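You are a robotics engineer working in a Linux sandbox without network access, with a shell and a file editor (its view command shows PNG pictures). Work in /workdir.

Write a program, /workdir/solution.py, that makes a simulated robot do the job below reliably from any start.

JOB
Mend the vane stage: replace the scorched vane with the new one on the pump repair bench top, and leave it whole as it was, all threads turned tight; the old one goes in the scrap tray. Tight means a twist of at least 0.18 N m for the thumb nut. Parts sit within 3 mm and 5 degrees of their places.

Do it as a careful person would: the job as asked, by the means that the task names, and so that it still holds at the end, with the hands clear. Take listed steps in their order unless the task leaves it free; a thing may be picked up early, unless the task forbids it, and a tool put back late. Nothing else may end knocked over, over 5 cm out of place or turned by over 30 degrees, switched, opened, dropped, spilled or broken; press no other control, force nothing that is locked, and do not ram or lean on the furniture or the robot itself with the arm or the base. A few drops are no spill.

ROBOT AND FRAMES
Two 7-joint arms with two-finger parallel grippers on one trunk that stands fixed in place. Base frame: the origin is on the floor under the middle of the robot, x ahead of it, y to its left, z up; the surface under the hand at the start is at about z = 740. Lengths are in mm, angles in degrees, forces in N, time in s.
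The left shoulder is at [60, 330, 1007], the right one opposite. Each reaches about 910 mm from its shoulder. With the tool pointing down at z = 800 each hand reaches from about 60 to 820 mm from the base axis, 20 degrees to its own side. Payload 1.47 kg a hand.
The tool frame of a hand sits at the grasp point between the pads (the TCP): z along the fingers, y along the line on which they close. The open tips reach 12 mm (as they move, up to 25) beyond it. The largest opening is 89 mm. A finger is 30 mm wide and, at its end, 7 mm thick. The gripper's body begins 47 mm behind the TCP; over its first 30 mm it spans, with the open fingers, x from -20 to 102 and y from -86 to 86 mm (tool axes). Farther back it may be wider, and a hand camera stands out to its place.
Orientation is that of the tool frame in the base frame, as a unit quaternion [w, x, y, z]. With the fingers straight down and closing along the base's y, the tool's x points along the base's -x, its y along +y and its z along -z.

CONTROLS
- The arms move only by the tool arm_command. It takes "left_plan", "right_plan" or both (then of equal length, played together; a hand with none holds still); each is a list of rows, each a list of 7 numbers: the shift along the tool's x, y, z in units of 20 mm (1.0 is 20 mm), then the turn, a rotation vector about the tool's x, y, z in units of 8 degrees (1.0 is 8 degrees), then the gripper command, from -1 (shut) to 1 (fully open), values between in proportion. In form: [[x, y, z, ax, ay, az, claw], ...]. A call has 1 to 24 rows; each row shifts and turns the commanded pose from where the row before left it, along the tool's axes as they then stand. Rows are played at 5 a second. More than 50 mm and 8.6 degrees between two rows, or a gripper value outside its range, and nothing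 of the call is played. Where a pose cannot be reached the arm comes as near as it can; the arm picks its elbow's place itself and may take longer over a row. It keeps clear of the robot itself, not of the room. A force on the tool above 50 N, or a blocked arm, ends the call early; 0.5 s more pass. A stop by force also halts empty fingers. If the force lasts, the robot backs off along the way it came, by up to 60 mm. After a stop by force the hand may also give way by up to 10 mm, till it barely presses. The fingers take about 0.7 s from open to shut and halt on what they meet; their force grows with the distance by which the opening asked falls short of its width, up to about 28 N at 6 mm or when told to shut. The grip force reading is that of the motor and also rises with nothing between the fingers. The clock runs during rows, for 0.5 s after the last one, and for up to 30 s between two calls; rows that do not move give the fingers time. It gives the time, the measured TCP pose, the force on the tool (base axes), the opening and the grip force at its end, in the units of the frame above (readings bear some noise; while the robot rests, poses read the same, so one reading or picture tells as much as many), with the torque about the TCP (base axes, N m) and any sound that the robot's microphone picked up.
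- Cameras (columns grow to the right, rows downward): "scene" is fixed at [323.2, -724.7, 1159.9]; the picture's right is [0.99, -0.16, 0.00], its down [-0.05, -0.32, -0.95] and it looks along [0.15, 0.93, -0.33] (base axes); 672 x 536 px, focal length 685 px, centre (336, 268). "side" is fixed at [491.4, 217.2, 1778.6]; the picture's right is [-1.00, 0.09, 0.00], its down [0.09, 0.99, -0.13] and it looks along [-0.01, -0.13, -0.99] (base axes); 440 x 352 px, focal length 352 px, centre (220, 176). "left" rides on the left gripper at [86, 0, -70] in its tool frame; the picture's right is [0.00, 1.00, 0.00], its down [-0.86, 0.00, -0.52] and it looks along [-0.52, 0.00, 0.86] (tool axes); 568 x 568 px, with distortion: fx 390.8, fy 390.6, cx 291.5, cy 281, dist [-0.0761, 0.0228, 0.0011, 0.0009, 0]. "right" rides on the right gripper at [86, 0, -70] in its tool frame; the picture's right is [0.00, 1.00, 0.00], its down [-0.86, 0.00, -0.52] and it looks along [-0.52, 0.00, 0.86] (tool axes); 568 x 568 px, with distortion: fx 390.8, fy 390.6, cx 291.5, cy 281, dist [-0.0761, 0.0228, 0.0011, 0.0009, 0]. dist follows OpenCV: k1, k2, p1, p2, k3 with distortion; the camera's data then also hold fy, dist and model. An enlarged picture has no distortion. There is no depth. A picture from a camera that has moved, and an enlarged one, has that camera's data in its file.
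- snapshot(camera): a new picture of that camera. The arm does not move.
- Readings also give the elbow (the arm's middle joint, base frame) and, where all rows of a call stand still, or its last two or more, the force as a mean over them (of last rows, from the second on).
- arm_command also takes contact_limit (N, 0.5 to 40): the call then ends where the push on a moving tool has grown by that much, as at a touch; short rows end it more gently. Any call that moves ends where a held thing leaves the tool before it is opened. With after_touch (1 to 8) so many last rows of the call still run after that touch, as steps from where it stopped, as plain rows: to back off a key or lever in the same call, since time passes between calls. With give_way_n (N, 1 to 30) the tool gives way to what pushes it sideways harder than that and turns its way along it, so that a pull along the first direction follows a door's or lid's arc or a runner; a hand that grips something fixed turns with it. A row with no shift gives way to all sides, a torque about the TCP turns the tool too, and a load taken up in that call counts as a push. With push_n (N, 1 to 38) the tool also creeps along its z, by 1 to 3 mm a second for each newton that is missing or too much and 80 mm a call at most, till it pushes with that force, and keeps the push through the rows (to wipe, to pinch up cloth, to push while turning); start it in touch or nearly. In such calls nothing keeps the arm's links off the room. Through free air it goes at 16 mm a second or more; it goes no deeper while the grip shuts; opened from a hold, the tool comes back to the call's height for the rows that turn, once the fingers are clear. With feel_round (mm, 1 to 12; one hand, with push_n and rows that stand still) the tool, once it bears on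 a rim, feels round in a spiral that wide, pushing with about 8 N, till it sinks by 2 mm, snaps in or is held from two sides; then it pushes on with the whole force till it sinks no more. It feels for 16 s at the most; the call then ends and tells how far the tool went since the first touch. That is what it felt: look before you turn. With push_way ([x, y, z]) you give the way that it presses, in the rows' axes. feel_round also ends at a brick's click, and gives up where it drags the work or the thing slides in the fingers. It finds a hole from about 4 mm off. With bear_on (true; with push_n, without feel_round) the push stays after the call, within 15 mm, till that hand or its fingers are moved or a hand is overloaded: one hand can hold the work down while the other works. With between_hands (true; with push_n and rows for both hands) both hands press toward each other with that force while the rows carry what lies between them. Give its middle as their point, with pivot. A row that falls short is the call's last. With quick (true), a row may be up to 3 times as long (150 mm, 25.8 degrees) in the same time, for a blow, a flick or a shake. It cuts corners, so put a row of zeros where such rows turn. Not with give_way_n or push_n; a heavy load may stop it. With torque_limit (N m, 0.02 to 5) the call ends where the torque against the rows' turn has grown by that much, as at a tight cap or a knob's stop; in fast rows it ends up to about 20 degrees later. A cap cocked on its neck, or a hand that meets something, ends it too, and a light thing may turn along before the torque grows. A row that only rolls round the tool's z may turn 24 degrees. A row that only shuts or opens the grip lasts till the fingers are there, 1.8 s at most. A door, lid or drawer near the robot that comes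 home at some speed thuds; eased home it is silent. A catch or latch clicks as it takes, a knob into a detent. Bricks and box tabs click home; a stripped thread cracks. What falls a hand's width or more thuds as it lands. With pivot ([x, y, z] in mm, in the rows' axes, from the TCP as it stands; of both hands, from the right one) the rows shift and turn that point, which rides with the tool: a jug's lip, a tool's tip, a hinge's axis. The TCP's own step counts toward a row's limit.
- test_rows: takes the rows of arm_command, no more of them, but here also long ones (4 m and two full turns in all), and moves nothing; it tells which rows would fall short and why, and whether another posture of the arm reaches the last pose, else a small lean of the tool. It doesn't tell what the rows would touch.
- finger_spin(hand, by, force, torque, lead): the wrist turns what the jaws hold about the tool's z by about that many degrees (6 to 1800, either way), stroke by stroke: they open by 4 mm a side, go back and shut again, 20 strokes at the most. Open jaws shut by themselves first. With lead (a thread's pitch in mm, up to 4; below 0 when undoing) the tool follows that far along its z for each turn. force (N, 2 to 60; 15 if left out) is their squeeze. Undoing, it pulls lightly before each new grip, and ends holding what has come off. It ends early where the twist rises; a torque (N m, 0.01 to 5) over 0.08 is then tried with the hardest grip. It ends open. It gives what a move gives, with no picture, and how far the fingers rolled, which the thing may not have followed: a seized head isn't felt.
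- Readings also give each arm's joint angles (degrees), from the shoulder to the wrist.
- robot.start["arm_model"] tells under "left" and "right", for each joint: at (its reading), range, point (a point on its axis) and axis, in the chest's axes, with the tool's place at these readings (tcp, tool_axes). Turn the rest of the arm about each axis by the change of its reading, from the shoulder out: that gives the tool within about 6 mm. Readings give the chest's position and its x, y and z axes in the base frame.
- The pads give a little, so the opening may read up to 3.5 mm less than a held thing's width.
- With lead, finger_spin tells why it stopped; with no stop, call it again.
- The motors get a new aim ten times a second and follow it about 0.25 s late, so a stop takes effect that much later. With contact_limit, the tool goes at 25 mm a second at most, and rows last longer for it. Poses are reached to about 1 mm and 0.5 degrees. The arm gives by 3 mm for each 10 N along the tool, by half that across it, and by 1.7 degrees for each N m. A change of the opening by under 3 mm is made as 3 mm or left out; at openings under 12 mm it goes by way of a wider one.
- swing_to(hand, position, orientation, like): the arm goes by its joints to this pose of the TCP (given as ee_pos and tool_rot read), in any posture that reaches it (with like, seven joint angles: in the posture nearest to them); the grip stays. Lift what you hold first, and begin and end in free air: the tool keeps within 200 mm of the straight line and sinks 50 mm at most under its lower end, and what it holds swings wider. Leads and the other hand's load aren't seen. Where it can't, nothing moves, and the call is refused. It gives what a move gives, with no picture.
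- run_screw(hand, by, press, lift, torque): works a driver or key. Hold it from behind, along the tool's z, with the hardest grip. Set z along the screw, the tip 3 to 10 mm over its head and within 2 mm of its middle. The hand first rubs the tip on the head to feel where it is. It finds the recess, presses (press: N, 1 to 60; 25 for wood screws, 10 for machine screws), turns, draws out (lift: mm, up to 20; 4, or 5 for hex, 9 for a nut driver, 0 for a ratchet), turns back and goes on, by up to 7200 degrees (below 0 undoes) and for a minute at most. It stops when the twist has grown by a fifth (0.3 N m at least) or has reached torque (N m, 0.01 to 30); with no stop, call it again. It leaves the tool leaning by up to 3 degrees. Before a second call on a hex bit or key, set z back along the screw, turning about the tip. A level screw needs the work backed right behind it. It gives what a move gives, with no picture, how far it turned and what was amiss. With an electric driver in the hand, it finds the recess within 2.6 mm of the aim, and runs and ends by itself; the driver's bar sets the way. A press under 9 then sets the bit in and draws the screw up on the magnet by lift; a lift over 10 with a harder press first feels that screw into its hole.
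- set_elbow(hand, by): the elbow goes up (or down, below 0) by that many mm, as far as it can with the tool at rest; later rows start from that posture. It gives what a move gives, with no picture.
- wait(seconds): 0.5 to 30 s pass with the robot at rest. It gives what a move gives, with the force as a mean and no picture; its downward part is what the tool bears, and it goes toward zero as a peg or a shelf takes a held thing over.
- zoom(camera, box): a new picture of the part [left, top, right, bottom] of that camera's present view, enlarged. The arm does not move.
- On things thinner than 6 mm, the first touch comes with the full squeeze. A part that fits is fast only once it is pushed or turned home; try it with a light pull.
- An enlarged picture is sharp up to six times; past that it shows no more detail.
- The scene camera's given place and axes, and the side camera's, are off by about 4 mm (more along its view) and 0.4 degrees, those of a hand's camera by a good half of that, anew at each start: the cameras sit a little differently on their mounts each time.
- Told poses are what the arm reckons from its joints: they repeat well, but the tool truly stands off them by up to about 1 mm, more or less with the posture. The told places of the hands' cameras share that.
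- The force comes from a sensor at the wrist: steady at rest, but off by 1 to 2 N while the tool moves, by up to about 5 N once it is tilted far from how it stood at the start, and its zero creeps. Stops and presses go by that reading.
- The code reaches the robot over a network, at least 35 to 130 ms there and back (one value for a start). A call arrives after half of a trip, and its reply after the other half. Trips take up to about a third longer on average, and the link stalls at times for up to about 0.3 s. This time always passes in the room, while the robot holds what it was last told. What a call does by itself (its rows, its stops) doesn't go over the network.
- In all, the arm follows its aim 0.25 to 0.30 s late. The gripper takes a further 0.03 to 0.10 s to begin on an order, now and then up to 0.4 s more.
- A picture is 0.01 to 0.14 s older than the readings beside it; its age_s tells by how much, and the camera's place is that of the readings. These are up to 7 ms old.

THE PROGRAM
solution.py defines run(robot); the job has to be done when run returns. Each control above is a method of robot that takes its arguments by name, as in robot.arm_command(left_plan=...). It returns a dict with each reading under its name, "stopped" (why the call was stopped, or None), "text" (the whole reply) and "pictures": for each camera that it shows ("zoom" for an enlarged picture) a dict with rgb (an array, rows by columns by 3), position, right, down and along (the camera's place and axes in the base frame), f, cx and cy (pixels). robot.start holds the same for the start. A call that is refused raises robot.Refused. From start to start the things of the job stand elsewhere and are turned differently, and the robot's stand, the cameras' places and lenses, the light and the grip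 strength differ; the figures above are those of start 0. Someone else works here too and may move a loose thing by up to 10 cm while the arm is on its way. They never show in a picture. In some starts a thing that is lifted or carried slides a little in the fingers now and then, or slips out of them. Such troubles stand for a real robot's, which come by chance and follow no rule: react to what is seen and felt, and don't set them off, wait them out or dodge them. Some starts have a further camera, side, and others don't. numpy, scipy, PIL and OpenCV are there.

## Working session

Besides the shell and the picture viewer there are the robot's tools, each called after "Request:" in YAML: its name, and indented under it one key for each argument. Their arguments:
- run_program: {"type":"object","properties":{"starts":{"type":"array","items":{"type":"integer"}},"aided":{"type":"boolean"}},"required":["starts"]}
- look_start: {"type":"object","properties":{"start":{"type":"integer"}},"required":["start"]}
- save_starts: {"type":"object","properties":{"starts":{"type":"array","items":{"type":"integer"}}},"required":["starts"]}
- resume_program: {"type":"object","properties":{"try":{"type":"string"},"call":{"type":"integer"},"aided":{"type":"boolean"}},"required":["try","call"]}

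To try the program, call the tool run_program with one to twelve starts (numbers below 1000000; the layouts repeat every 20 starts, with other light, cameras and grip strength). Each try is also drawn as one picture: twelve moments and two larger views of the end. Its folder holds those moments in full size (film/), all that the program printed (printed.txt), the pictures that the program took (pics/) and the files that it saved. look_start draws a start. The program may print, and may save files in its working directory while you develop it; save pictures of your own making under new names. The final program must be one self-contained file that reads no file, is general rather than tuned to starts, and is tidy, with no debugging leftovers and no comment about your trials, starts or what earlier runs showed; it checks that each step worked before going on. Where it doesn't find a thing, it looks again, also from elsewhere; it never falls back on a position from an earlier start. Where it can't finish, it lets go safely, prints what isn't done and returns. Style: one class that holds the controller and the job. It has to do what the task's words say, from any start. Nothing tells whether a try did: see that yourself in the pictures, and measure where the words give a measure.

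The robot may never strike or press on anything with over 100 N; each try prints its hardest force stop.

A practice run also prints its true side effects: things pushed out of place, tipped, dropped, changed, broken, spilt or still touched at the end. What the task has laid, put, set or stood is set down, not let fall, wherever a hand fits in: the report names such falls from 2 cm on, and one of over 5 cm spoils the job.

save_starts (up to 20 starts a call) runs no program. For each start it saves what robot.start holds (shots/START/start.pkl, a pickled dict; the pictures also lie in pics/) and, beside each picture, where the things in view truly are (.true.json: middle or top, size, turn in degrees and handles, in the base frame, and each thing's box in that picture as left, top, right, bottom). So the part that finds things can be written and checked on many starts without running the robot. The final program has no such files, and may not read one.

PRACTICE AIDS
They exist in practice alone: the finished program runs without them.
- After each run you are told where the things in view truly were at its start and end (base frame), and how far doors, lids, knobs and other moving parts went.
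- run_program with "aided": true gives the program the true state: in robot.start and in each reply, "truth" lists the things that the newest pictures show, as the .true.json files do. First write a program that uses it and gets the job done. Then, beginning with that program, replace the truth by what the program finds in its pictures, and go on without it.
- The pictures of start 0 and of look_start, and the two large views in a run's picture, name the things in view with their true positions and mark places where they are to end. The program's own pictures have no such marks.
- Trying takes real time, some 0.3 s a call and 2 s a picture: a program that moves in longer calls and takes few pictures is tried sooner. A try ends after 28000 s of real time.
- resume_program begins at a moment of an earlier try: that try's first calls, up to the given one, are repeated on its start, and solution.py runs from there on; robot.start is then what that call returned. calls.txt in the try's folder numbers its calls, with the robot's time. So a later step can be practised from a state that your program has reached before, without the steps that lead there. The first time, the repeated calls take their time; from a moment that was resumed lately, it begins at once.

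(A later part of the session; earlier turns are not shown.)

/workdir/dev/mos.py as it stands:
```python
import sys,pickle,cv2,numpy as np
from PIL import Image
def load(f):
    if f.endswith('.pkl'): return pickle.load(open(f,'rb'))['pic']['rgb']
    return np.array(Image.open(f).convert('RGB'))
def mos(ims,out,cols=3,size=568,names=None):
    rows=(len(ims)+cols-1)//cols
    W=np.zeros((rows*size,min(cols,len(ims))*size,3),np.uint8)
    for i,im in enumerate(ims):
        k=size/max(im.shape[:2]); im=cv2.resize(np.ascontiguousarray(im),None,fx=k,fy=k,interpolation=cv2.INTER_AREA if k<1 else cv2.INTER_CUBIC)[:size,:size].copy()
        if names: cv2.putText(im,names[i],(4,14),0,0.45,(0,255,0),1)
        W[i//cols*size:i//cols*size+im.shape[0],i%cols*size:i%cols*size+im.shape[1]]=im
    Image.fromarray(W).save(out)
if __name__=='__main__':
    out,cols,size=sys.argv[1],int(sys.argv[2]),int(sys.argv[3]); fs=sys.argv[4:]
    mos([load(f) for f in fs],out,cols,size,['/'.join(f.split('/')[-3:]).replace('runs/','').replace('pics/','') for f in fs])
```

```bash
cd /workdir; sed -n 420,800p dev/p2_job.py
```

```text
    def survey(self):
        """Measure the stage, and how the camera sits on this hand, by a touch and from several sides."""
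        def above(height, turn, along=0):
            return frame(*apply(stage, (along, 0, height)), self.bearing(stage) + turn) @ DOWN

        def look():
            return self.look(apply(stage, (0, 0, 90)), 74)

        stage, turn = self.stage, 90 * np.sign(self.wind(self.aim[self.hand]))
        self.travel(above(190, turn))
        views = [look()]
        stage, _, score = fit(views, CLOSED_EDGES, stage, (4, 4, 4, 0, 0, 4), reaches=(8, 5, 3, 2, 1.2))
        if score < 0.4:
            raise Unfinished("the vane stage is not as expected")
        knob = 100 + finger_length(0)
        self.play(self.rows_grip(0) + self.rows_to(above(knob + 15, turn)))
        if self.feel_to(above(knob - 10, turn), force=3) < 1:
            raise Unfinished("the cover's knob was not felt")
        stage = at_height(stage, self.tool()[2, 3] - knob)
        self.play(self.rows_to(above(140, turn)) + self.rows_grip(89))
        for roll, height, along in ((0, 140, 0), (-turn, 150, -45), (0, 150, 45), (-turn, 140, 0), (0, 190, 0)):
            turn += roll
            self.play(self.rows_round(roll) + self.rows_to(above(height, turn, along)))
            views.append(look())
        stage, mount, score = fit(views, CLOSED_EDGES, stage, LEVEL, (2.5, 2.5, 3, 0.4, 0.4, 0.4),
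                                  reaches=(5, 3, 2, 1.2, 0.7, 0.5))
        if score < 0.4:
            raise Unfinished("the vane stage could not be measured")
        self.stages[self.hand], self.mount[self.hand] = stage, mount
        for part in (*self.nuts, self.cover, self.ring):
            part.pose = stage @ part.seat

    def tray_in(self, view, around):
        """The scrap tray in a picture, or None."""
        middle = frame(*around[:2, 3], self.bench + 22)
        image, seen = view.plan(middle, 300, 2)
        mask = cv2.morphologyEx((colours(image)["yellow"] & seen).astype(np.uint8), cv2.MORPH_OPEN, np.ones((3, 3)))
        outlines = cv2.findContours(mask, cv2.RETR_EXTERNAL, cv2.CHAIN_APPROX_SIMPLE)[0]
        if not outlines:
            return None
        (y, x), sides, angle = cv2.minAreaRect(max(outlines, key=cv2.contourArea))
        if not (55 < max(sides) < 85 and 40 < min(sides) < 68):
            return None
        return at_height(middle, self.bench) @ frame(2 * x - 300, 2 * y - 300, 0, 90 * (sides[0] > sides[1]) - angle)

    def find_tray(self, view):
        around = self.tray if self.tray is not None else frame(50, 250) @ frame(*self.stage[:3, 3])
        tray = self.tray_in(view, around)
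        for view in self.outlooks(around) if tray is None else ():
            tray = self.tray_in(view, around)
            if tray is not None:
                break
        if tray is None:
            raise Unfinished("the scrap tray was not found")
        self.tray = tray

    def find_new_vane(self):
        around = frame(60, -250, 4) @ frame(*self.stage[:3, 3])
        for view in self.outlooks(around):
            self.new.pose = self.part_in(view, self.new, around, 150)
            if self.new.pose is not None:
                self.holder = frame(z=-4) @ self.new.pose
                return
        raise Unfinished("the new vane was not found")

    def part_in(self, view, part, around, half):
        """An upright part at the height of a pose and near it, or None."""
        yaws = range(0, 180, 6) if part.period == 180 else [0]
        spread = (3, 3, 0.3, 0, 0, 5 if part.period == 180 else 0)
        best, best_score = None, 0.55
        for guess in search(view, part.edges, frame(*around[:3, 3]), half, yaws):
            pose, _, score = fit([view], part.edges, guess, spread)
            if view.share(part.colour, apply(pose, part.face)) > 0.2 and score > best_score:
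                best, best_score = pose, score
        return best

    def handiest(self, part, pose):
        """Of the poses in which an upright part looks the same, the one in which the hand gets at it best."""
        def merit(option):
            tool = option @ part.hold
            turn = wrap(yaw_of(tool) - yaw_of(self.aim[self.hand]))
            room = self.room(apply(tool, gripper(part.opening)), part).min()
            return min(room, 12) - self.strain(tool) - 0.03 * abs(turn)
        return max((pose @ frame(yaw=turn) for turn in range(0, 360, part.period)), key=merit)

    def hover(self, part, pose):
        """Bring the open hand over a pose of a part, where the camera sees it."""
        arrived = self.travel(frame(z=50) @ pose @ part.hold)
        if self.reading("grip_width") < 45:
            self.grip(max(part.opening, 50))
        return arrived

    def locate(self, part):
        """Hover over a part and measure where it is. Tells whether it stands upright where it was left."""
        if part.pose[2, 2] < 0.999:
            return False
        for _ in range(2):
            self.hover(part, self.handiest(part, part.pose))
            pose = self.part_in(self.look(apply(part.pose, (0, 0, 15)), part.size + 25), part, part.pose, 15)
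            if pose is None:
                return False
            near, part.pose = gap(pose, part.pose) < 8, pose
            if near:
                break
        return True

    def seen_at(self, part, pose, spread):
        """Hover over a pose. Gives the part's pose if it is seen near there, else None."""
        self.hover(part, pose)
        view = self.look(apply(pose, (0, 0, 15)), part.size * 1.2 + 14)
        found, _, score = fit([view], part.edges, pose, spread, reaches=(4, 3, 2, 1.2, 0.7))
        return found if score > 0.5 and view.share(part.colour, apply(found, part.face)) > 0.2 else None

    def look_round(self, point, height, radius=0):
        """Pictures of a point from four sides."""
        spot = frame(*point[:2], self.bench + height)
        side = -1 if self.wind(self.aim[self.hand]) < 0 else 1
        self.travel(frame(z=30) @ self.aim[self.hand])
        self.grip(89)
        views = []
        for turn in (130, 45, -45, -130):
            tool = spot @ frame(yaw=self.bearing(spot) + side * turn) @ frame(25) @ DOWN
            out = tool[:2, 3] - SHOULDER[self.hand]
            tool[:2, 3] -= out * max(1 - REACH / np.linalg.norm(out), 0)
            self.travel(tool)
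            views.append(self.look(point, radius) if radius else self.look())
        return views

    def likely_points(self, views, part, around, half=330):
        """Where these pictures agree on a part's colour that none of the known things accounts for."""
        rotor, flange = (self.stage, STAGE_BLOCKS[3]), (self.stage, STAGE_BLOCKS[2])
        nuts = [(other.pose, other.blocks[0]) for other in self.nuts if other is not part]
        alike = {"yellow": [(self.tray, TRAY_BLOCK), *nuts],
                 "orange": [(self.tray, TRAY_BLOCK), (self.stage @ frame(21), (11, 3, 70, 75, 0)), *nuts],
                 "white": [rotor, flange, (self.holder, HOLDER_BLOCKS[0])],
                 "dark": [rotor, *nuts], "red": []}[part.colour]
        for view in views:
            for pose, (length, width, bottom, top, _) in alike:
                view.hide(apply(pose, box_corners((-length - 2, length + 2), (-width - 2, width + 2), (bottom, top))))
        ticks, heights = np.arange(-half, half + 1, 3.0), self.bench + np.arange(6, 105, 8)
        points = np.stack(np.meshgrid(ticks + around[0], ticks + around[1], heights, indexing="ij"), -1)
        evidence = []
        for height in heights:
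            maps = [view.plan(frame(*around[:2], height), half, 1.0) for view in views]
            votes = sum((score_marks(image) if part is self.old else colours(image)[part.colour]) * seen
                        for image, seen in maps)
            agreed = (votes / (sum(seen for _, seen in maps) + 0.7)).astype(np.float32)[::3, ::3] ** 2
            evidence.append(cv2.GaussianBlur(agreed, (0, 0), part.size / 6))
        behind = points[..., 0] > self.stage[0, 3] + LEAFLET
        floor = np.where(behind[..., 0], self.bench, self.floor(points[:, :, 0], part.size / 2, part))
        evidence = np.dstack(evidence) * (points[..., 2] < floor[..., None] + 30)
        evidence /= (1 + np.linalg.norm(points[..., :2] - around[:2], axis=-1) / 200) * (1 + 3 * behind)
        found = []
        while len(found) < 3 and evidence.max() > 0.004:
            found.append(points[np.unravel_index(evidence.argmax(), evidence.shape)])
            evidence[np.linalg.norm(points[..., :2] - found[-1][:2], axis=-1) < part.size + 20] = 0
        return found

    def pose_in(self, views, part, point):
        """The pose of a part that lies anyhow near a point, or None."""
        fits = [fit(views, part.rims, guess, (2, 2, 2, 5, 5, 5), reaches=(2, 1.2, 0.7))
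                for guess in search_anyhow(views, part.rims, part.colour, point)]
        pose, _, score = max(fits, key=lambda result: result[2])
        return self.settled(part, pose, 6) if score > 0.45 else None

    def seek(self, part):
        """Find a part that has gone astray, however it lies: first where it was lost, then all over the bench."""
        lost, top = part.pose[:3, 3], apply(self.stage, (0, 0, 90))
        part.pose, self.astray = None, part
        for around in (lost, *(top + (-100, y, 0) for y in (-220, 220, 0, -420, 420))):
            self.use_for(frame(*around), self.hand)
            points = self.likely_points(self.look_round(around, 230), part, around)
            if around is lost and np.linalg.norm((lost - top)[:2]) < 90:
                points.insert(1, top)
            for point in points:
                self.use_for(frame(*point), self.hand)
                views = self.look_round(point, max(point[2] - self.bench + 135, 165), part.size + 32)
                part.pose = self.pose_in(views, part, point)
                if part.pose is not None:
                    return
        raise Unfinished(f"the {part.name} was not found")

    # Handling parts

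    def reach_for(self, part, tool):
        """Bring the open fingers down around an upright part. Tells whether they got there."""
        if not self.travel(frame(z=50) @ tool):
            return False
        self.play(self.rows_grip(part.opening) + self.rows_to(frame(z=30) @ tool))
        self.settle(frame(z=22) @ tool)
        if self.feel_to(tool) < 2:
            self.settle(tool)
            return True
        self.rise(35)
        return False

    def close_on(self, part, pose, grip):
        """Shut the fingers on two faces of a part. Tells whether they hold it."""
        opening = self.reading("grip_width")
        self.grip(0)
        if not -4.5 < self.reading("grip_width") - grip.width < 3:
            self.grip(opening)
            self.feel_to(self.aim[self.hand] @ frame(z=-40))
            return False
        faces = between(self.tool(), pose @ grip.pose)
        side = np.sign(faces[1, 1])
        square = Rotation.align_vectors([(0, side, 0)], [faces[:3, 1]])[0].as_matrix()
        if part in (self.old, self.new):
            faces[:3, :3] = square @ faces[:3, :3]
        faces[1, 3] = self.pad_offset[self.hand]
        self.held, self.grasp, self.width = part, faces @ np.linalg.inv(grip.pose), grip.width
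        return True

    def take(self, part, pose, hold):
        """Take an upright part and lift it clear of what it stands on. Tells whether that worked."""
        return self.reach_for(part, pose @ hold) and self.close_on(part, pose, part.grips[0]) and self.lift()

    def lift(self, force=14):
        """Draw the held part up off the stage, or back off the bench; let it go if it is held back."""
        part, tool = self.held, self.aim[self.hand]
        points = apply(tool, self.load())
        foot = points[:, 2].min()
        if foot > self.bench + 40:
            target = frame(z=max(self.floor(points, 3, part).max() + 4 - foot, 8)) @ tool
        else:
            target = tool @ frame(z=-14 - 50 * np.hypot(*tool[:2, 2]))
        if self.feel_to(target, force) < 3:
            return True
        self.feel_to(tool)
        self.release(tool @ self.grasp)
        return False

    def fetch(self, part):
        """Take a part from where it stands. If it does not stand there, see that it stands somewhere."""
        if self.locate(part):
            return self.take(part, self.handiest(part, part.pose), part.hold)
        self.recover(part)
        return False

    def tool_for(self, pose):
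        """The pose of the tool that brings the held part to a pose."""
        return pose @ np.linalg.inv(self.grasp)

    def check_grasp(self):
        """Look at a part that is held upright, which may have slid between the pads."""
        part, pose = self.held, self.tool() @ self.grasp
        view = self.look(apply(pose, (0, 0, 12)), part.size * 1.3 + 14)
        spread = (2, 0.5, 2, 0.3, 3, 0.5 if part.period == 180 else 0)
        pose, _, score = fit([view], part.edges, pose, spread, reaches=(5, 3, 2, 1.2, 0.7))
        if score > 0.7:
            self.grasp = between(self.tool(), pose)
            self.pad_offset[self.hand] = apply(self.grasp, (0, 0, part.hold[2, 3] - 15))[1]

    def release(self, pose):
        """Let the held part go at a pose, and draw the hand up."""
        part, self.held = self.held, None
        part.pose = pose
        self.grip(min(self.width + 12, 89))
        self.rise(50)

    @staticmethod
    def righting(part, grasp):
        """The way down in the tool's frame that holds a part most nearly upright, and the lean that is left."""
        options = []
        for foot in (-grasp[:3, 2], grasp[:3, 2])[:1 + part.either_way_up]:
            down = sloped(np.clip(np.degrees(np.arctan2(-foot[0], foot[2])), *TILTS),
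                          np.clip(np.degrees(np.arcsin(np.clip(foot[1], -1, 1))), -20, 20))
            options.append((down, float(np.degrees(np.arccos(min(down @ foot, 1))))))
        return min(options, key=lambda option: option[1])

    def set_down_poses(self):
        """Poses of the tool that set the held part down on a free place of the bench, the best first."""
        part, now = self.held, self.aim[self.hand]
        down, lean = self.righting(part, self.grasp)
        down = down if lean < part.totter else -now[2, :3]
        load, hand = self.load(), gripper(max(part.opening, min(self.width + 12, 89)))
        middle = apply(self.grasp, part.middle)
        spots = box_corners(range(-180, -29, 15), range(-210, 211, 15), (0,)) + self.stage[:3, 3]
        options = []
        for turn in range(-180, 180, 30):
            tool = hanging(down, yaw_of(now) + turn)
            tool[:3, 3] = -apply(tool, middle) * (1, 1, 0) + (0, 0, (load @ down).max())
            tools = np.array([frame(*spot) @ tool for spot in spots])
            room = np.minimum(self.room(apply(tools, load[::2]), part).min(axis=1),
                              self.room(apply(tools, hand), part).min(axis=1) + 15)
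            for tool, spot, free in zip(tools, spots, room):
                if free > 22 and self.within_reach(frame(*spot), self.hand):
                    cost = 0.1 * gap(tool, now) + 0.05 * abs(turn) + self.strain(tool) - 0.4 * min(free, 42)
                    options.append((cost, tool))
        return [tool for _, tool in sorted(options, key=lambda option: option[0])]

    def park(self):
        """Set the held part down on the bench, upright if the grasp allows."""
        part, tried = self.held, []
        for tool in self.set_down_poses():
            if len(tried) < 4 and all(gap(tool, other) > 60 for other in tried):
                tried.append(tool)
                if self.travel(frame(z=LOOSE + 7) @ tool) and 0.5 < self.feel_to(frame(z=-4) @ tool, force=4) < 22:
                    return self.release(self.settled(part, self.tool() @ self.grasp, part.totter))
        raise Unfinished(f"no place was found for the {part.name}")

    def settled(self, part, pose, lean):
        """A part's pose with its z upward if it is the same either way up, and level if it stands on the bench."""
        if part.either_way_up and pose[2, 2] < 0:
            pose = pose @ frame(*2 * part.middle) @ DOWN
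        if pose[2, 2] > np.cos(np.radians(lean)) and apply(pose, part.rims[:, :3])[:, 2].min() < self.bench + 3.5:
            pose = frame(*apply(pose, part.middle)[:2], self.bench, yaw_of(pose))
        return pose

    def parked(self, part):
        """Whether a part is seen to stand upright on the bench."""
        return abs(part.pose[2, 3] - self.bench) < 2 and self.locate(part)

    def holds(self, part, grip, tool):
        """Ways to take a part by two faces with the tool turned thus: poses, and their merits apart from room."""
        tip, down, hand = finger_length(grip.width), -tool[2, :3], gripper(grip.opening)
        step = 1.5 if min(grip.half) < 4 and grip.width < 40 else 3
        shifts = box_corners(np.arange(-27, 28, step), (0,), np.arange(-tip - 15, 0, step))
        face = box_corners(np.linspace(-1, 1, 7), (0,), np.linspace(-1, 1, 13)) * (grip.half[0], 0, grip.half[1])
        on_pad = apply(between(tool, part.pose @ grip.pose), face) - shifts[:, None]
        area = ((abs(on_pad[..., 0]) < 14.5) & (on_pad[..., 2] < tip - 0.5)).mean(axis=1) * 4 * np.prod(grip.half)
        points = apply(between(tool, part.pose), part.rims[:, :3])
        merits = np.sqrt(area.clip(0, 70)) * 1.5 - 8 * (1 - down[2]) - 15 * abs(down[1]) - self.strain(tool)
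        upright, lean = self.righting(part, between(tool, part.pose))
        if lean < part.totter and part is not self.old:
            fall = (hand @ upright).max() + shifts @ upright - (points @ upright).max()
            merits += 25 - 5 * lean / part.totter - (fall + 2).clip(0, 20)
        lowest = tool[2, 3] - (hand @ down).max() - shifts @ down
        good = (area > 12) & (lowest > self.bench + 0.5)
        return np.array([tool @ frame(*shift) for shift in shifts[good]]), merits[good]

    def best_hold(self, part):
        """The best way to take a part that lies anyhow: the faces and the pose of the tool; None if there is none."""
        best, best_merit = None, -np.inf
        for grip in part.grips:
            faces, hand = part.pose @ grip.pose, gripper(grip.opening)
            for across in (faces[:3, 1], -faces[:3, 1]) if abs(faces[2, 1]) < 0.65 else ():
                ahead = np.cross(across, (0, 0, -1)) / np.hypot(*across[:2])
                plumb = frame(*faces[:3, 3])
                plumb[:3, :3] = np.column_stack([ahead, across, np.cross(ahead, across)])
                for pitch in range(TILTS[0], TILTS[1] + 1, 15):
                    tools, merits = self.holds(part, grip, plumb @ nudge([0, 0, 0, 0, pitch, 0]))
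                    if len(tools):
                        room = self.room(apply(tools, hand))
                        merits -= ((3 - room).clip(0, 6) ** 2).sum(axis=1) / 12
                        merits -= sum(6 * (abs(step_of(between(tools[0], failed))[3:]).max() < 12)
                                      for failed in self.failed_holds)
                        merits[room.min(axis=1) < 0] = -np.inf
                        if merits.max() > best_merit:
                            best, best_merit = (grip, tools[merits.argmax()]), merits.max()
        return best

    def pick_up(self, part):
        """Take a part however it lies, and lift it. Tells whether that worked; if it has no room, it is given some."""
        hold = self.best_hold(part) if len(self.failed_holds) < 2 else None
        if hold is None:
            self.failed_holds.clear()
            self.draw_out(part)
            return False
        grip, tool = hold
        self.failed_holds.append(tool)
        self.grip(grip.opening)
        if not self.feel_in(tool, 45, 2):
            return False
        if not (self.close_on(part, part.pose, grip) and self.lift()):
            return False
        self.failed_holds.clear()
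        return True

    def feel_in(self, tool, run, slack):
        """Come to a pose along the fingers and by touch. Backs off, and tells so, if more than a slack is left."""
        before = tool @ frame(z=-run)
        if not self.travel(before) or self.feel_to(before) > 3:
            return False
        self.settle(before)
        short = self.feel_to(tool @ frame(z=2), force=4) - 2
        if short > slack:
            self.feel_to(before)
        elif short > -1.5:
            self.move(frame(z=0.7) @ self.tool())
```

```bash
cd /workdir; sed -n 800,1171p dev/p2_job.py
```

```text
            self.move(frame(z=0.7) @ self.tool())
        return short <= slack

    def draw_out(self, part):
        """Press the shut fingers on a part, and draw it to where it has more room."""
        rims, hand = apply(part.pose, part.rims[::2, :3]), gripper(0)
        top = np.r_[apply(part.pose, part.middle)[:2], rims[:, 2].max()]
        tools = np.array([frame(*top) @ corner_hold(0, 0, yaw, pitch) @ frame(x)
                          for yaw in range(0, 360, 20) for pitch in (5, 25, 45, 60) for x in (0, -5)])
        strains = np.array([self.strain(tool) for tool in tools])
        options = []
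        for heading in np.radians(range(0, 360, 20)):
            way = np.array([np.cos(heading), np.sin(heading), 0])
            clear = np.min([self.room(apply(tools, hand) + far * way, part).min(axis=1) for far in (0, 10, 20, 30)], 0)
            merits = 3 * clear.clip(None, 3) - strains
            gain = sum(self.room(rims + far * way + (0, 0, 7), part).clip(None, 25).mean() for far in (10, 20, 30))
            options.append((merits.max() + gain, way, tools[merits.argmax()]))
        _, way, tool = max(options, key=lambda option: option[0])
        self.grip(0)
        if self.travel(frame(z=30) @ tool) and 0.5 < self.feel_to(frame(z=-12) @ tool, force=4) < 16:
            start = self.aim[self.hand]
            self.play([self.row(np.r_[3 * way @ start[:3, :3], 0, 0, 0])] * 10, push_n=4,
                      push_way=[float(value) for value in -start[2, :3]])
            self.aim[self.hand] = self.tool()
            part.pose = frame(*30 * way) @ part.pose
        self.feel_to(self.aim[self.hand] @ frame(z=-40))

    def turn_over(self, part):
        """Take the cover by its rim as it lies on its knob, roll it over and lay it down. Tells whether there was room."""
        middle, hand = apply(part.pose, part.middle), gripper(24)
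        options = []
        for turn in (60, 75, 90, 105, 120, 240, 255, 270, 285, 300):
            for side in (-1, 1):
                tool = (frame(*middle[:2], self.bench, yaw_of(part.pose) + turn) @ frame(-21.8, 0, 17.1) @ DOWN
                        @ nudge([0, 0, 0, 0, 55, 0]) @ frame(z=-finger_length(24), yaw=90 * side))
                rolled = frame(z=40) @ tool @ frame(yaw=180)
                room = min(self.room(apply(pose, hand), part).min() for pose in (tool, tool @ frame(z=-30), rolled))
                if room > 8:
                    options.append((self.strain(tool) + self.strain(rolled) - 0.2 * min(room, 30), side, tool))
        if not options or abs(middle[2] - self.bench - 20.5) > 3:
            return False
        _, side, tool = min(options, key=lambda option: option[0])
        self.grip(24)
        if not self.feel_in(tool, 30, 5):
            return False
        self.grip(0)
        upward = tool[:3, 1] * np.sign(tool[2, 1])
        self.move(frame(*24 * upward) @ tool)
        self.rise(40)
        self.play(self.rows_round(180 * side))
        self.feel_to(frame(z=-60) @ self.aim[self.hand], force=3)
        self.grip(24)
        self.move(self.aim[self.hand] @ frame(z=-50))
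        part.pose = frame(*apply(tool, (0, 0, 48))[:2], self.bench, yaw_of(part.pose))
        return True

    def recover(self, part):
        """Find a part that has gone astray and, unless it stands upright with room around it, set it so."""
        hand = self.hand
        self.seek(part)
        tool = self.handiest(part, part.pose) @ part.hold
        ready = (part.pose[2, 2] > 0.999 and self.within_reach(part.pose, hand)
                 and self.room(apply(tool, gripper(part.opening)), part).min() > 3)
        with suppress(Lost):
            if not (ready or part.pose[2, 2] < -0.98 and self.turn_over(part)) and self.pick_up(part):
                self.park()
        self.use(hand)

    def probe(self, seat, tries, force=6):
        """Lower the held part on to its seat, at one offset after the other till it gets there."""
        start = self.tool()[2, 3] - self.tool_for(seat)[2, 3]
        for x, y in tries:
            tool = self.tool_for(seat @ frame(x, y))
            self.settle(frame(z=start) @ tool)
            height = self.feel_to(frame(z=-3) @ tool, force) - 3
            if height < 2.5:
                return True
            start = min(start, height + 2)
            self.rise(2)
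        return False

    def onto_studs(self, seat):
        """Bring the held part down over the studs. If it does not go on, it is set aside again."""
        entry = frame(z=self.bench + STUD_TOP - seat[2, 3]) @ seat
        if self.travel(frame(z=14) @ self.tool_for(entry)):
            self.check_grasp()
            self.move(frame(z=5) @ self.tool_for(entry))
            if self.probe(seat, [(0, 0), (1.3, 0), (-1.3, 0), (0, 1.3), (0, -1.3), (2.6, 0), (-2.6, 0)]):
                return True
        if self.lift():
            self.park()
        return False

    def seat_of(self, part, stage=None):
        """A part's place on the stage, turned the way that suits the wrist."""
        seat = (self.stage if stage is None else stage) @ part.seat
        turn = self.grasp[:3, :3].T if self.held is part else np.eye(3)
        return min((seat @ frame(yaw=yaw) for yaw in range(0, 360, part.period)),
                   key=lambda option: abs(self.wind(option @ np.block([[turn, np.zeros((3, 1))], [0, 0, 0, 1]]))))

    # The thumb nuts

    def nut_pose(self, part, rise, wind):
        """The pose of a nut on its stud, turned so that the wrist that holds it is wound this far."""
        seat = self.stage @ part.seat
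        return frame(*seat[:2, 3], seat[2, 3] + rise, self.bearing(seat) + wind)

    def nut_rise(self, part):
        """Look how far a nut on its stud stands above the cover. None if it is not there."""
        seat = self.nut_pose(part, 0, np.clip(self.wind(self.aim[self.hand]), -STROKE / 2, STROKE / 2))
        self.hover(part, seat)
        view = self.look(apply(seat, (0, 0, 15)), 28)
        fits = [fit([view], part.edges, frame(z=rise) @ seat, (0.3, 0.3, 2, 0, 0, 0)) for rise in (0, 3, 6)]
        pose, _, score = max(fits, key=lambda result: result[2])
        if score > 0.5 and view.share(part.colour, apply(pose, part.face)) > 0.2:
            part.pose = pose
            return pose[2, 3] - seat[2, 3]
        return None

    def regrip(self, part, rise, wind):
        """Let a nut on its stud go and roll the wrist. Gives the rows that take it again."""
        tool = self.nut_pose(part, rise, wind) @ part.hold
        rows = self.rows_grip(part.opening) + self.rows_round(wind - self.wind(self.aim[self.hand]))
        self.play(rows + self.rows_to(tool))
        return (self.rows_true() if self.miss() > 0.65 else []) + self.rows_grip(0)

    def stroke(self, part, rise, angle, **limits):
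        """Turn a nut on its stud with a new grip, following the thread. Tells whether it went all the way."""
        rows = self.regrip(part, rise, -angle / 2)
        turned = self.play(rows + self.rows_round(angle, PITCH * angle / 360), **limits)
        if abs(self.reading("grip_width") - part.grips[0].width) > 4:
            raise Lost
        return turned

    def unscrew(self, part, rise):
        """Turn a nut off its stud and lift it. Tells whether it came off."""
        if not self.reach_for(part, self.nut_pose(part, rise, -STROKE / 2) @ part.hold):
            return False
        for height in np.arange(min(rise, THREAD), THREAD + 0.4, PITCH * STROKE / 360):
            self.stroke(part, height, STROKE)
        return self.close_on(part, self.nut_pose(part, THREAD, STROKE / 2), part.grips[0]) and self.lift(force=6)

    def run_down(self, part, rise):
        """Turn a nut down its stud till the twist rises."""
        for height in np.arange(rise, -2.5, -PITCH * STROKE / 360):
            if not self.stroke(part, max(height, 0.3), -STROKE, torque_limit=0.1) and height < 1.5:
                return True
        return False

    def twist(self):
        return float(self.reading("wrist_torque")[2])

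    def tighten(self, part):
        """Turn a seated nut on in small steps till the twist is high enough."""
        best = 0.0
        for _ in range(3):
            rows = self.regrip(part, 0, 40)
            zero = self.twist()
            self.play(rows)
            twists = []
            while len(twists) < 20 and best < TIGHT:
                self.play(self.rows_round(-4))
                twists.append(self.twist() - zero)
                best = max(best, float(np.median(([0, 0] + twists)[-3:])))
            if best > 0.8 * TIGHT:
                return True
        return False

    # The vanes

    def slot_in(self, view, guesses):
        """The open stage in a picture, with x from the slot to the sound vane; or None."""
        pose, _, score = max((fit([view], OPEN_EDGES, guess, (1, 1, 0, 0, 0, 1)) for guess in guesses),
                             key=lambda result: result[2])
        return pose if score > 0.5 else None

    def find_slot(self, part):
        """Look at the open stage, and choose the hold on a vane that suits this arm. Gives the vane's seat."""
        middle, slot = apply(self.stage, (0, 0, 80)), None
        for height, turn in ((150, 0), (150, 180), (190, 90)):
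            if slot is None:
                self.travel(frame(z=height - 46) @ self.seat_of(self.ring) @ frame(yaw=turn) @ DOWN)
                self.grip(64)
                slot = self.slot_in(self.look(middle, 68), (self.stage, self.stage @ frame(yaw=180)))
        if slot is None:
            raise Unfinished("the rotor was not found")
        part.hold = min(VANE_HOLDS, key=lambda hold: self.strain(slot @ part.seat @ hold))
        self.hover(part, slot @ part.seat)
        closer = self.slot_in(self.look(middle, 68), [slot])
        return (slot if closer is None else closer) @ part.seat

    def vane_at(self, part, seat):
        """Hover over the slot. Gives the pose of a vane that stands in it or just before it, else None."""
        self.hover(part, seat)
        view = self.look(apply(seat, (0, 0, 25)), 30)
        fits = [fit([view], part.edges, seat @ frame(x), (2, 1, 0, 0, 0, 4)) for x in (0, -4, -8, -12)]
        pose, _, score = max(fits, key=lambda result: result[2])
        return pose if score > 0.6 and view.share(part.colour, apply(pose, part.face)) > 0.6 else None

    def into_slot(self, seat):
        """Lower the held vane into its slot. If it does not go in, it is set aside again."""
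        tries = [(0, 0), (0, 0.9), (0, -0.9), (-1, 0), (-1, 1.8), (-1, -1.8)]
        if self.travel(frame(z=36) @ self.tool_for(seat)) and self.probe(seat, tries, force=3):
            self.release(seat)
        elif self.lift():
            self.park()

    def scrap(self):
        """Stand the held vane in the tray, as upright as the grasp allows."""
        down, _ = self.righting(self.held, self.grasp)
        lowest = (np.vstack([self.load(), gripper(self.width)]) @ down).max()
        for _ in range(4):
            tray = self.tray
            tools = [hanging(down, yaw) for yaw in range(0, 360, 15)]
            tools = [frame(*(tray[:2, 3] - apply(tool @ self.grasp, self.held.middle)[:2]), self.bench + 4 + lowest)
                     @ tool for tool in tools]
            tool = min(tools, key=lambda option: self.strain(option) - self.room(apply(option, gripper(20))).min()
                       + 0.03 * abs(wrap(yaw_of(option) - yaw_of(self.aim[self.hand]))))
            self.travel(frame(z=LOOSE + 7) @ tool)
            if self.look().share("yellow", apply(tray, arc(0, 0, 4, 35)[:, :3])) > 0.7:
                self.feel_to(frame(z=-8) @ tool, force=3)
                return self.release(self.tool() @ self.grasp)
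            self.find_tray(self.look())
        raise Unfinished("the scrap tray does not stay in its place")

    def scrapped(self):
        """Whether something as dark and as large as the scorched vane is seen in the tray."""
        if gap(self.old.pose, self.tray) > 120:
            return False
        self.travel(frame(z=60) @ self.aim[self.hand])
        self.grip(89)
        self.travel(frame(*self.tray[:2, 3], self.bench + 190, yaw_of(self.aim[self.hand])) @ DOWN)
        self.find_tray(self.look())
        image, seen = self.look(apply(self.tray, (0, 0, 10)), 85).plan(self.tray @ frame(z=20), 56, 1)
        return (colours(image)["dark"] & seen)[:, 15:-15].sum() > 70

    # The steps of the job

    def undo(self, part):
        """Turn a nut off its stud and lay it aside."""
        self.use_for(self.stage @ part.seat, "right")
        for _ in range(TRIES):
            with suppress(Lost):
                rise = self.nut_rise(part)
                if rise is None:
                    self.recover(part)
                elif self.unscrew(part, rise):
                    self.park()
            if self.parked(part):
                return
        raise Unfinished("a thumb nut does not come off")

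    def take_off(self, part):
        """Lift a part off the studs and lay it aside."""
        self.use_for(self.stage, "right")
        part.pose = self.seat_of(part)
        for _ in range(TRIES):
            with suppress(Lost):
                if self.fetch(part):
                    self.check_grasp()
                    self.park()
            if self.parked(part):
                return
        raise Unfinished(f"the {part.name} does not come off")

    def take_out_vane(self):
        part = self.old
        self.use("left")
        part.pose = seat = self.find_slot(part)
        for _ in range(TRIES):
            with suppress(Lost):
                pose = self.vane_at(part, seat)
                if pose is not None:
                    part.pose = pose
                    taken = self.take(part, pose, part.hold)
                else:
                    self.seek(part)
                    taken = not self.scrapped() and self.pick_up(part)
                if taken:
                    self.scrap()
            if self.scrapped():
                return
        raise Unfinished("the scorched vane is not in the scrap tray")

    def put_in_vane(self):
        part = self.new
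        self.use("right")
        seat, pose = self.find_slot(part), None
        for _ in range(TRIES):
            with suppress(Lost):
                if self.fetch(part) if pose is None else self.take(part, pose, part.hold):
                    self.into_slot(seat)
            pose = self.vane_at(part, seat)
            if pose is not None:
                part.pose = pose
                off = step_of(between(seat, pose))
                if np.linalg.norm(off[:3]) < 1.3 and abs(off[5]) < 3:
                    return
        raise Unfinished("the new vane is not in its slot")

    def put_on(self, part):
        """Bring a part from the bench down over the studs."""
        self.use_for(self.stage, "right")
        for _ in range(TRIES):
            with suppress(Lost):
                if self.fetch(part) and self.onto_studs(self.seat_of(part)):
                    self.release(self.seat_of(part))
            seat = self.seat_of(part)
            pose = self.seen_at(part, seat, (1, 1, 1, 1, 1, 1))
            if pose is not None:
                part.pose = pose
                off = step_of(between(seat, pose))
                if np.linalg.norm(off[:3]) < 2.5 and np.linalg.norm(off[3:5]) < 3:
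                    return
        raise Unfinished(f"the {part.name} is not in its place")

    def screw_on(self, part):
        """Put a nut on its stud, run it down and tighten it."""
        self.use_for(self.stage @ part.seat, "right")
        rise = None
        for _ in range(TRIES):
            tight = False
            with suppress(Lost):
                if rise is not None:
                    ready = self.reach_for(part, self.nut_pose(part, rise, STROKE / 2) @ part.hold)
                else:
                    rise = THREAD
                    ready = self.fetch(part) and self.onto_studs(self.seat_for_nut(part))
                    self.held = None
                tight = ready and self.run_down(part, rise) and self.tighten(part)
            self.grip(part.opening)
            rise = self.nut_rise(part)
            if tight and rise is not None and rise < 1:
                return
        raise Unfinished("a thumb nut is not tight")

    def seat_for_nut(self, part):
        """Where the held nut meets its thread, turned as the hand holds it."""
        turn = yaw_of(self.tool() @ self.grasp) - yaw_of(self.tool())
        return self.nut_pose(part, THREAD, np.clip(self.wind(self.tool()), -STROKE / 2, STROKE / 2) + turn)

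    def get_ready(self):
        self.find_stage()
        self.use("left")
        self.survey()
        self.find_tray(self.first_views["left"])
        self.stages["right"] = self.stage
        self.use("right")
        self.survey()
        self.find_new_vane()

    def mend(self):
        self.get_ready()
        for part in self.nuts:
            self.undo(part)
        self.take_off(self.cover)
        self.take_off(self.ring)
        self.take_out_vane()
        self.put_in_vane()
        self.put_on(self.ring)
        self.put_on(self.cover)
        for part in self.nuts:
            self.screw_on(part)
        self.rest()


def run(robot):
    job = VaneJob(robot)
    try:
        job.mend()
    except Unfinished as reason:
        print("Not done:", reason)
```

```bash
cd /workdir; ls runs | tail -12; tail -30 runs/030_start6/log.txt | cut -c1-200; cat dev/lv.py; python3 dev/lv.py 030_start6 9 10
```

```text
022_start18
022_start7
022_start9
023_start6
024_start9
025_start6
026_start6
027_start6
028_start8
029_start9
030_start6
031_start9
 523.0  tray_in v11 <616.4 257.1 739.2 y-68.2> = <619.5 260.5 739.2 y-67.6>
 527.7  TRUE scorched vane [  9.6  15.7 -13.2] -30.0 150 [844.0, 872.0]
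 528.9  TRUE scorched vane [  9.6  15.6 -13.2] -30.0 150 [844.0, 872.0]
 528.9  tray_in v13 <619.5 260.5 739.2 y-67.6> = None
 533.7  TRUE scorched vane [ -1.1  -2.2 -22.6] -8.0 90 [963.0, 969.0]
 533.7  tray_in v14 <619.5 260.5 739.2 y-67.6> = <619.8 260.6 739.2 y-67.8>
 538.3  TRUE scorched vane [  8.9  16.  -13.4] -30.0 150 [844.0, 872.0]
 539.5  TRUE scorched vane [  8.9  15.9 -13.4] -30.0 150 [844.0, 872.0]
 539.5  tray_in v16 <619.8 260.6 739.2 y-67.8> = None
 544.4  TRUE scorched vane [ -0.9  -2.6 -22.4] -7.0 90 [963.0, 969.0]
 544.4  tray_in v17 <619.8 260.6 739.2 y-67.8> = <619.3 260.6 739.2 y-67.6>
 549.0  TRUE scorched vane [  9.1  15.4 -13.1] -30.0 149 [844.0, 872.0]
 550.2  TRUE scorched vane [  9.1  15.4 -13.1] -30.0 149 [844.0, 872.0]
 550.2  tray_in v19 <619.3 260.6 739.2 y-67.6> = None
 555.0  TRUE scorched vane [ -0.8  -2.2 -22.3] -8.0 90 [963.0, 969.0]
 555.0  tray_in v20 <619.3 260.6 739.2 y-67.6> = <619.6 260.7 739.2 y-68.2>
 555.0 ! scrap Unfinished the scrap tray does not stay in its place
Traceback (most recent call last):
  File "solution.py", line 1615, in run
    try: _run(_Robot(robot))
         ~~~~^^^^^^^^^^^^^^^
  File "solution.py", line 1662, in _run
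    if job.pick_up(part): job.scrap()
                          ~~~~~~~~~^^
  File "solution.py", line 1555, in g
    try: r = f(self, *a, **k)
             ~^^^^^^^^^^^^^^^
  File "solution.py", line 1378, in scrap
    raise Unfinished("the scrap tray does not stay in its place")
<run_path>.Unfinished: the scrap tray does not stay in its place
import sys,pickle,glob; sys.path.insert(0,'/workdir/dev')
from final import *
from mos import mos
from tv import over
np.set_printoptions(precision=2,suppress=True,linewidth=170)
def V(run,n):
    d=pickle.load(open(glob.glob(f'/workdir/runs/{run}*')[0]+'/v%03d.pkl'%n,'rb')); v=View.__new__(View); v.__dict__.update(d)
    v.rgb=cv2.imdecode(d['rgb'],-1); v.clear=cv2.imdecode(d['clear'],-1); v.smooth=cv2.GaussianBlur(v.rgb.astype(np.float32),(0,0),0.8); return v
if __name__=='__main__':
    run=sys.argv[1]; ns=[int(a) for a in sys.argv[2:]]
    mos([V(run,n).rgb for n in ns],'/workdir/v.png',min(4,len(ns)),470,['%s v%d'%(run,n) for n in ns])
```

View /workdir/v.png

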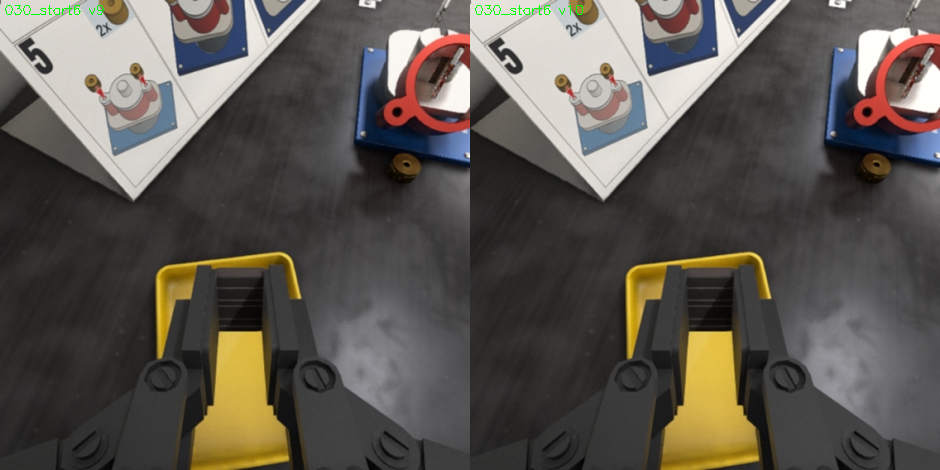

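```bash
cd /workdir; ls shots/0 shots/0/pics; python3 - <<'E'
import json,glob
f=glob.glob('shots/6/**/*scene*.true.json',recursive=True)[0]
for t in json.load(open(f)) if isinstance(json.load(open(f)),list) else json.load(open(f)).values(): print(str(t)[:260])
E
cat dev/mos.py
```

```text
shots/0:
pics
start.pkl

shots/0/pics:
000_left.json
000_left.png
000_left.true.json
000_right.json
000_right.png
000_right.true.json
000_scene.json
000_scene.png
000_scene.true.json
000_side.json
000_side.png
000_side.true.json
0.0
[{'name': 'vane', 'centre': [556.0, -300.0, 758.0], 'size': [18.0, 6.0, 29.0], 'yaw': -90.0, 'tilt': 0, 'foot_top_z': [744.0, 773.0], 'box': [397, 256, 405, 276]}, {'name': 'stator ring', 'centre': [496.0, -50.0, 801.0], 'size': [122.0, 78.0, 30.0], 'yaw': -90
import sys,pickle,cv2,numpy as np
from PIL import Image
def load(f):
    if f.endswith('.pkl'): return pickle.load(open(f,'rb'))['pic']['rgb']
    return np.array(Image.open(f).convert('RGB'))
def mos(ims,out,cols=3,size=568,names=None):
    rows=(len(ims)+cols-1)//cols
    W=np.zeros((rows*size,min(cols,len(ims))*size,3),np.uint8)
    for i,im in enumerate(ims):
        k=size/max(im.shape[:2]); im=cv2.resize(np.ascontiguousarray(im),None,fx=k,fy=k,interpolation=cv2.INTER_AREA if k<1 else cv2.INTER_CUBIC)[:size,:size].copy()
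        if names: cv2.putText(im,names[i],(4,14),0,0.45,(0,255,0),1)
        W[i//cols*size:i//cols*size+im.shape[0],i%cols*size:i%cols*size+im.shape[1]]=im
    Image.fromarray(W).save(out)
if __name__=='__main__':
    out,cols,size=sys.argv[1],int(sys.argv[2]),int(sys.argv[3]); fs=sys.argv[4:]
    mos([load(f) for f in fs],out,cols,size,['/'.join(f.split('/')[-3:]).replace('runs/','').replace('pics/','') for f in fs])
```

```bash
cd /workdir; python3 - <<'E'
import json,glob
d=json.load(open('shots/6/pics/000_scene.true.json'))
for k,v in d.items():
    if isinstance(v,list):
        for t in v: print(str(t)[:170])
E
python3 dev/mos.py v.png 5 330 $(for i in $(seq 0 19); do f=shots/$i/pics/000_side.png; [ -f $f ] && echo $f || echo shots/$i/pics/000_left.png; done)
```

```text
{'name': 'vane', 'centre': [556.0, -300.0, 758.0], 'size': [18.0, 6.0, 29.0], 'yaw': -90.0, 'tilt': 0, 'foot_top_z': [744.0, 773.0], 'box': [397, 256, 405, 276]}
{'name': 'stator ring', 'centre': [496.0, -50.0, 801.0], 'size': [122.0, 78.0, 30.0], 'yaw': -90.0, 'tilt': 0, 'foot_top_z': [786.0, 816.0], 'box': [336, 284, 398, 321]}
{'name': 'end cover', 'centre': [496.0, -50.0, 828.0], 'size': [122.0, 78.0, 24.0], 'yaw': -90.0, 'tilt': 0, 'foot_top_z': [816.0, 840.0], 'box': [336, 261, 398, 297]}
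{'name': 'thumb nut', 'centre': [496.0, 0.0, 830.0], 'size': [26.0, 25.0, 14.0], 'yaw': -90.0, 'tilt': 0, 'foot_top_z': [823.0, 837.0], 'box': [338, 274, 360, 292]}
{'name': 'thumb nut', 'centre': [496.0, -100.0, 830.0], 'size': [26.0, 25.0, 14.0], 'yaw': -90.0, 'tilt': 0, 'foot_top_z': [823.0, 837.0], 'box': [374, 253, 394, 269]}
{'name': 'scrap', 'top': [620.0, 261.0, 744.0], 'size': [124.0, 94.0], 'yaw': -68.0}
{'name': 'scrap tray', 'centre': [620.0, 261.0, 752.0], 'size': [130.0, 100.0, 25.0], 'yaw': -68.0, 'tilt': 0, 'foot_top_z': [740.0, 765.0], 'box': [43, 372, 186, 459]}
```

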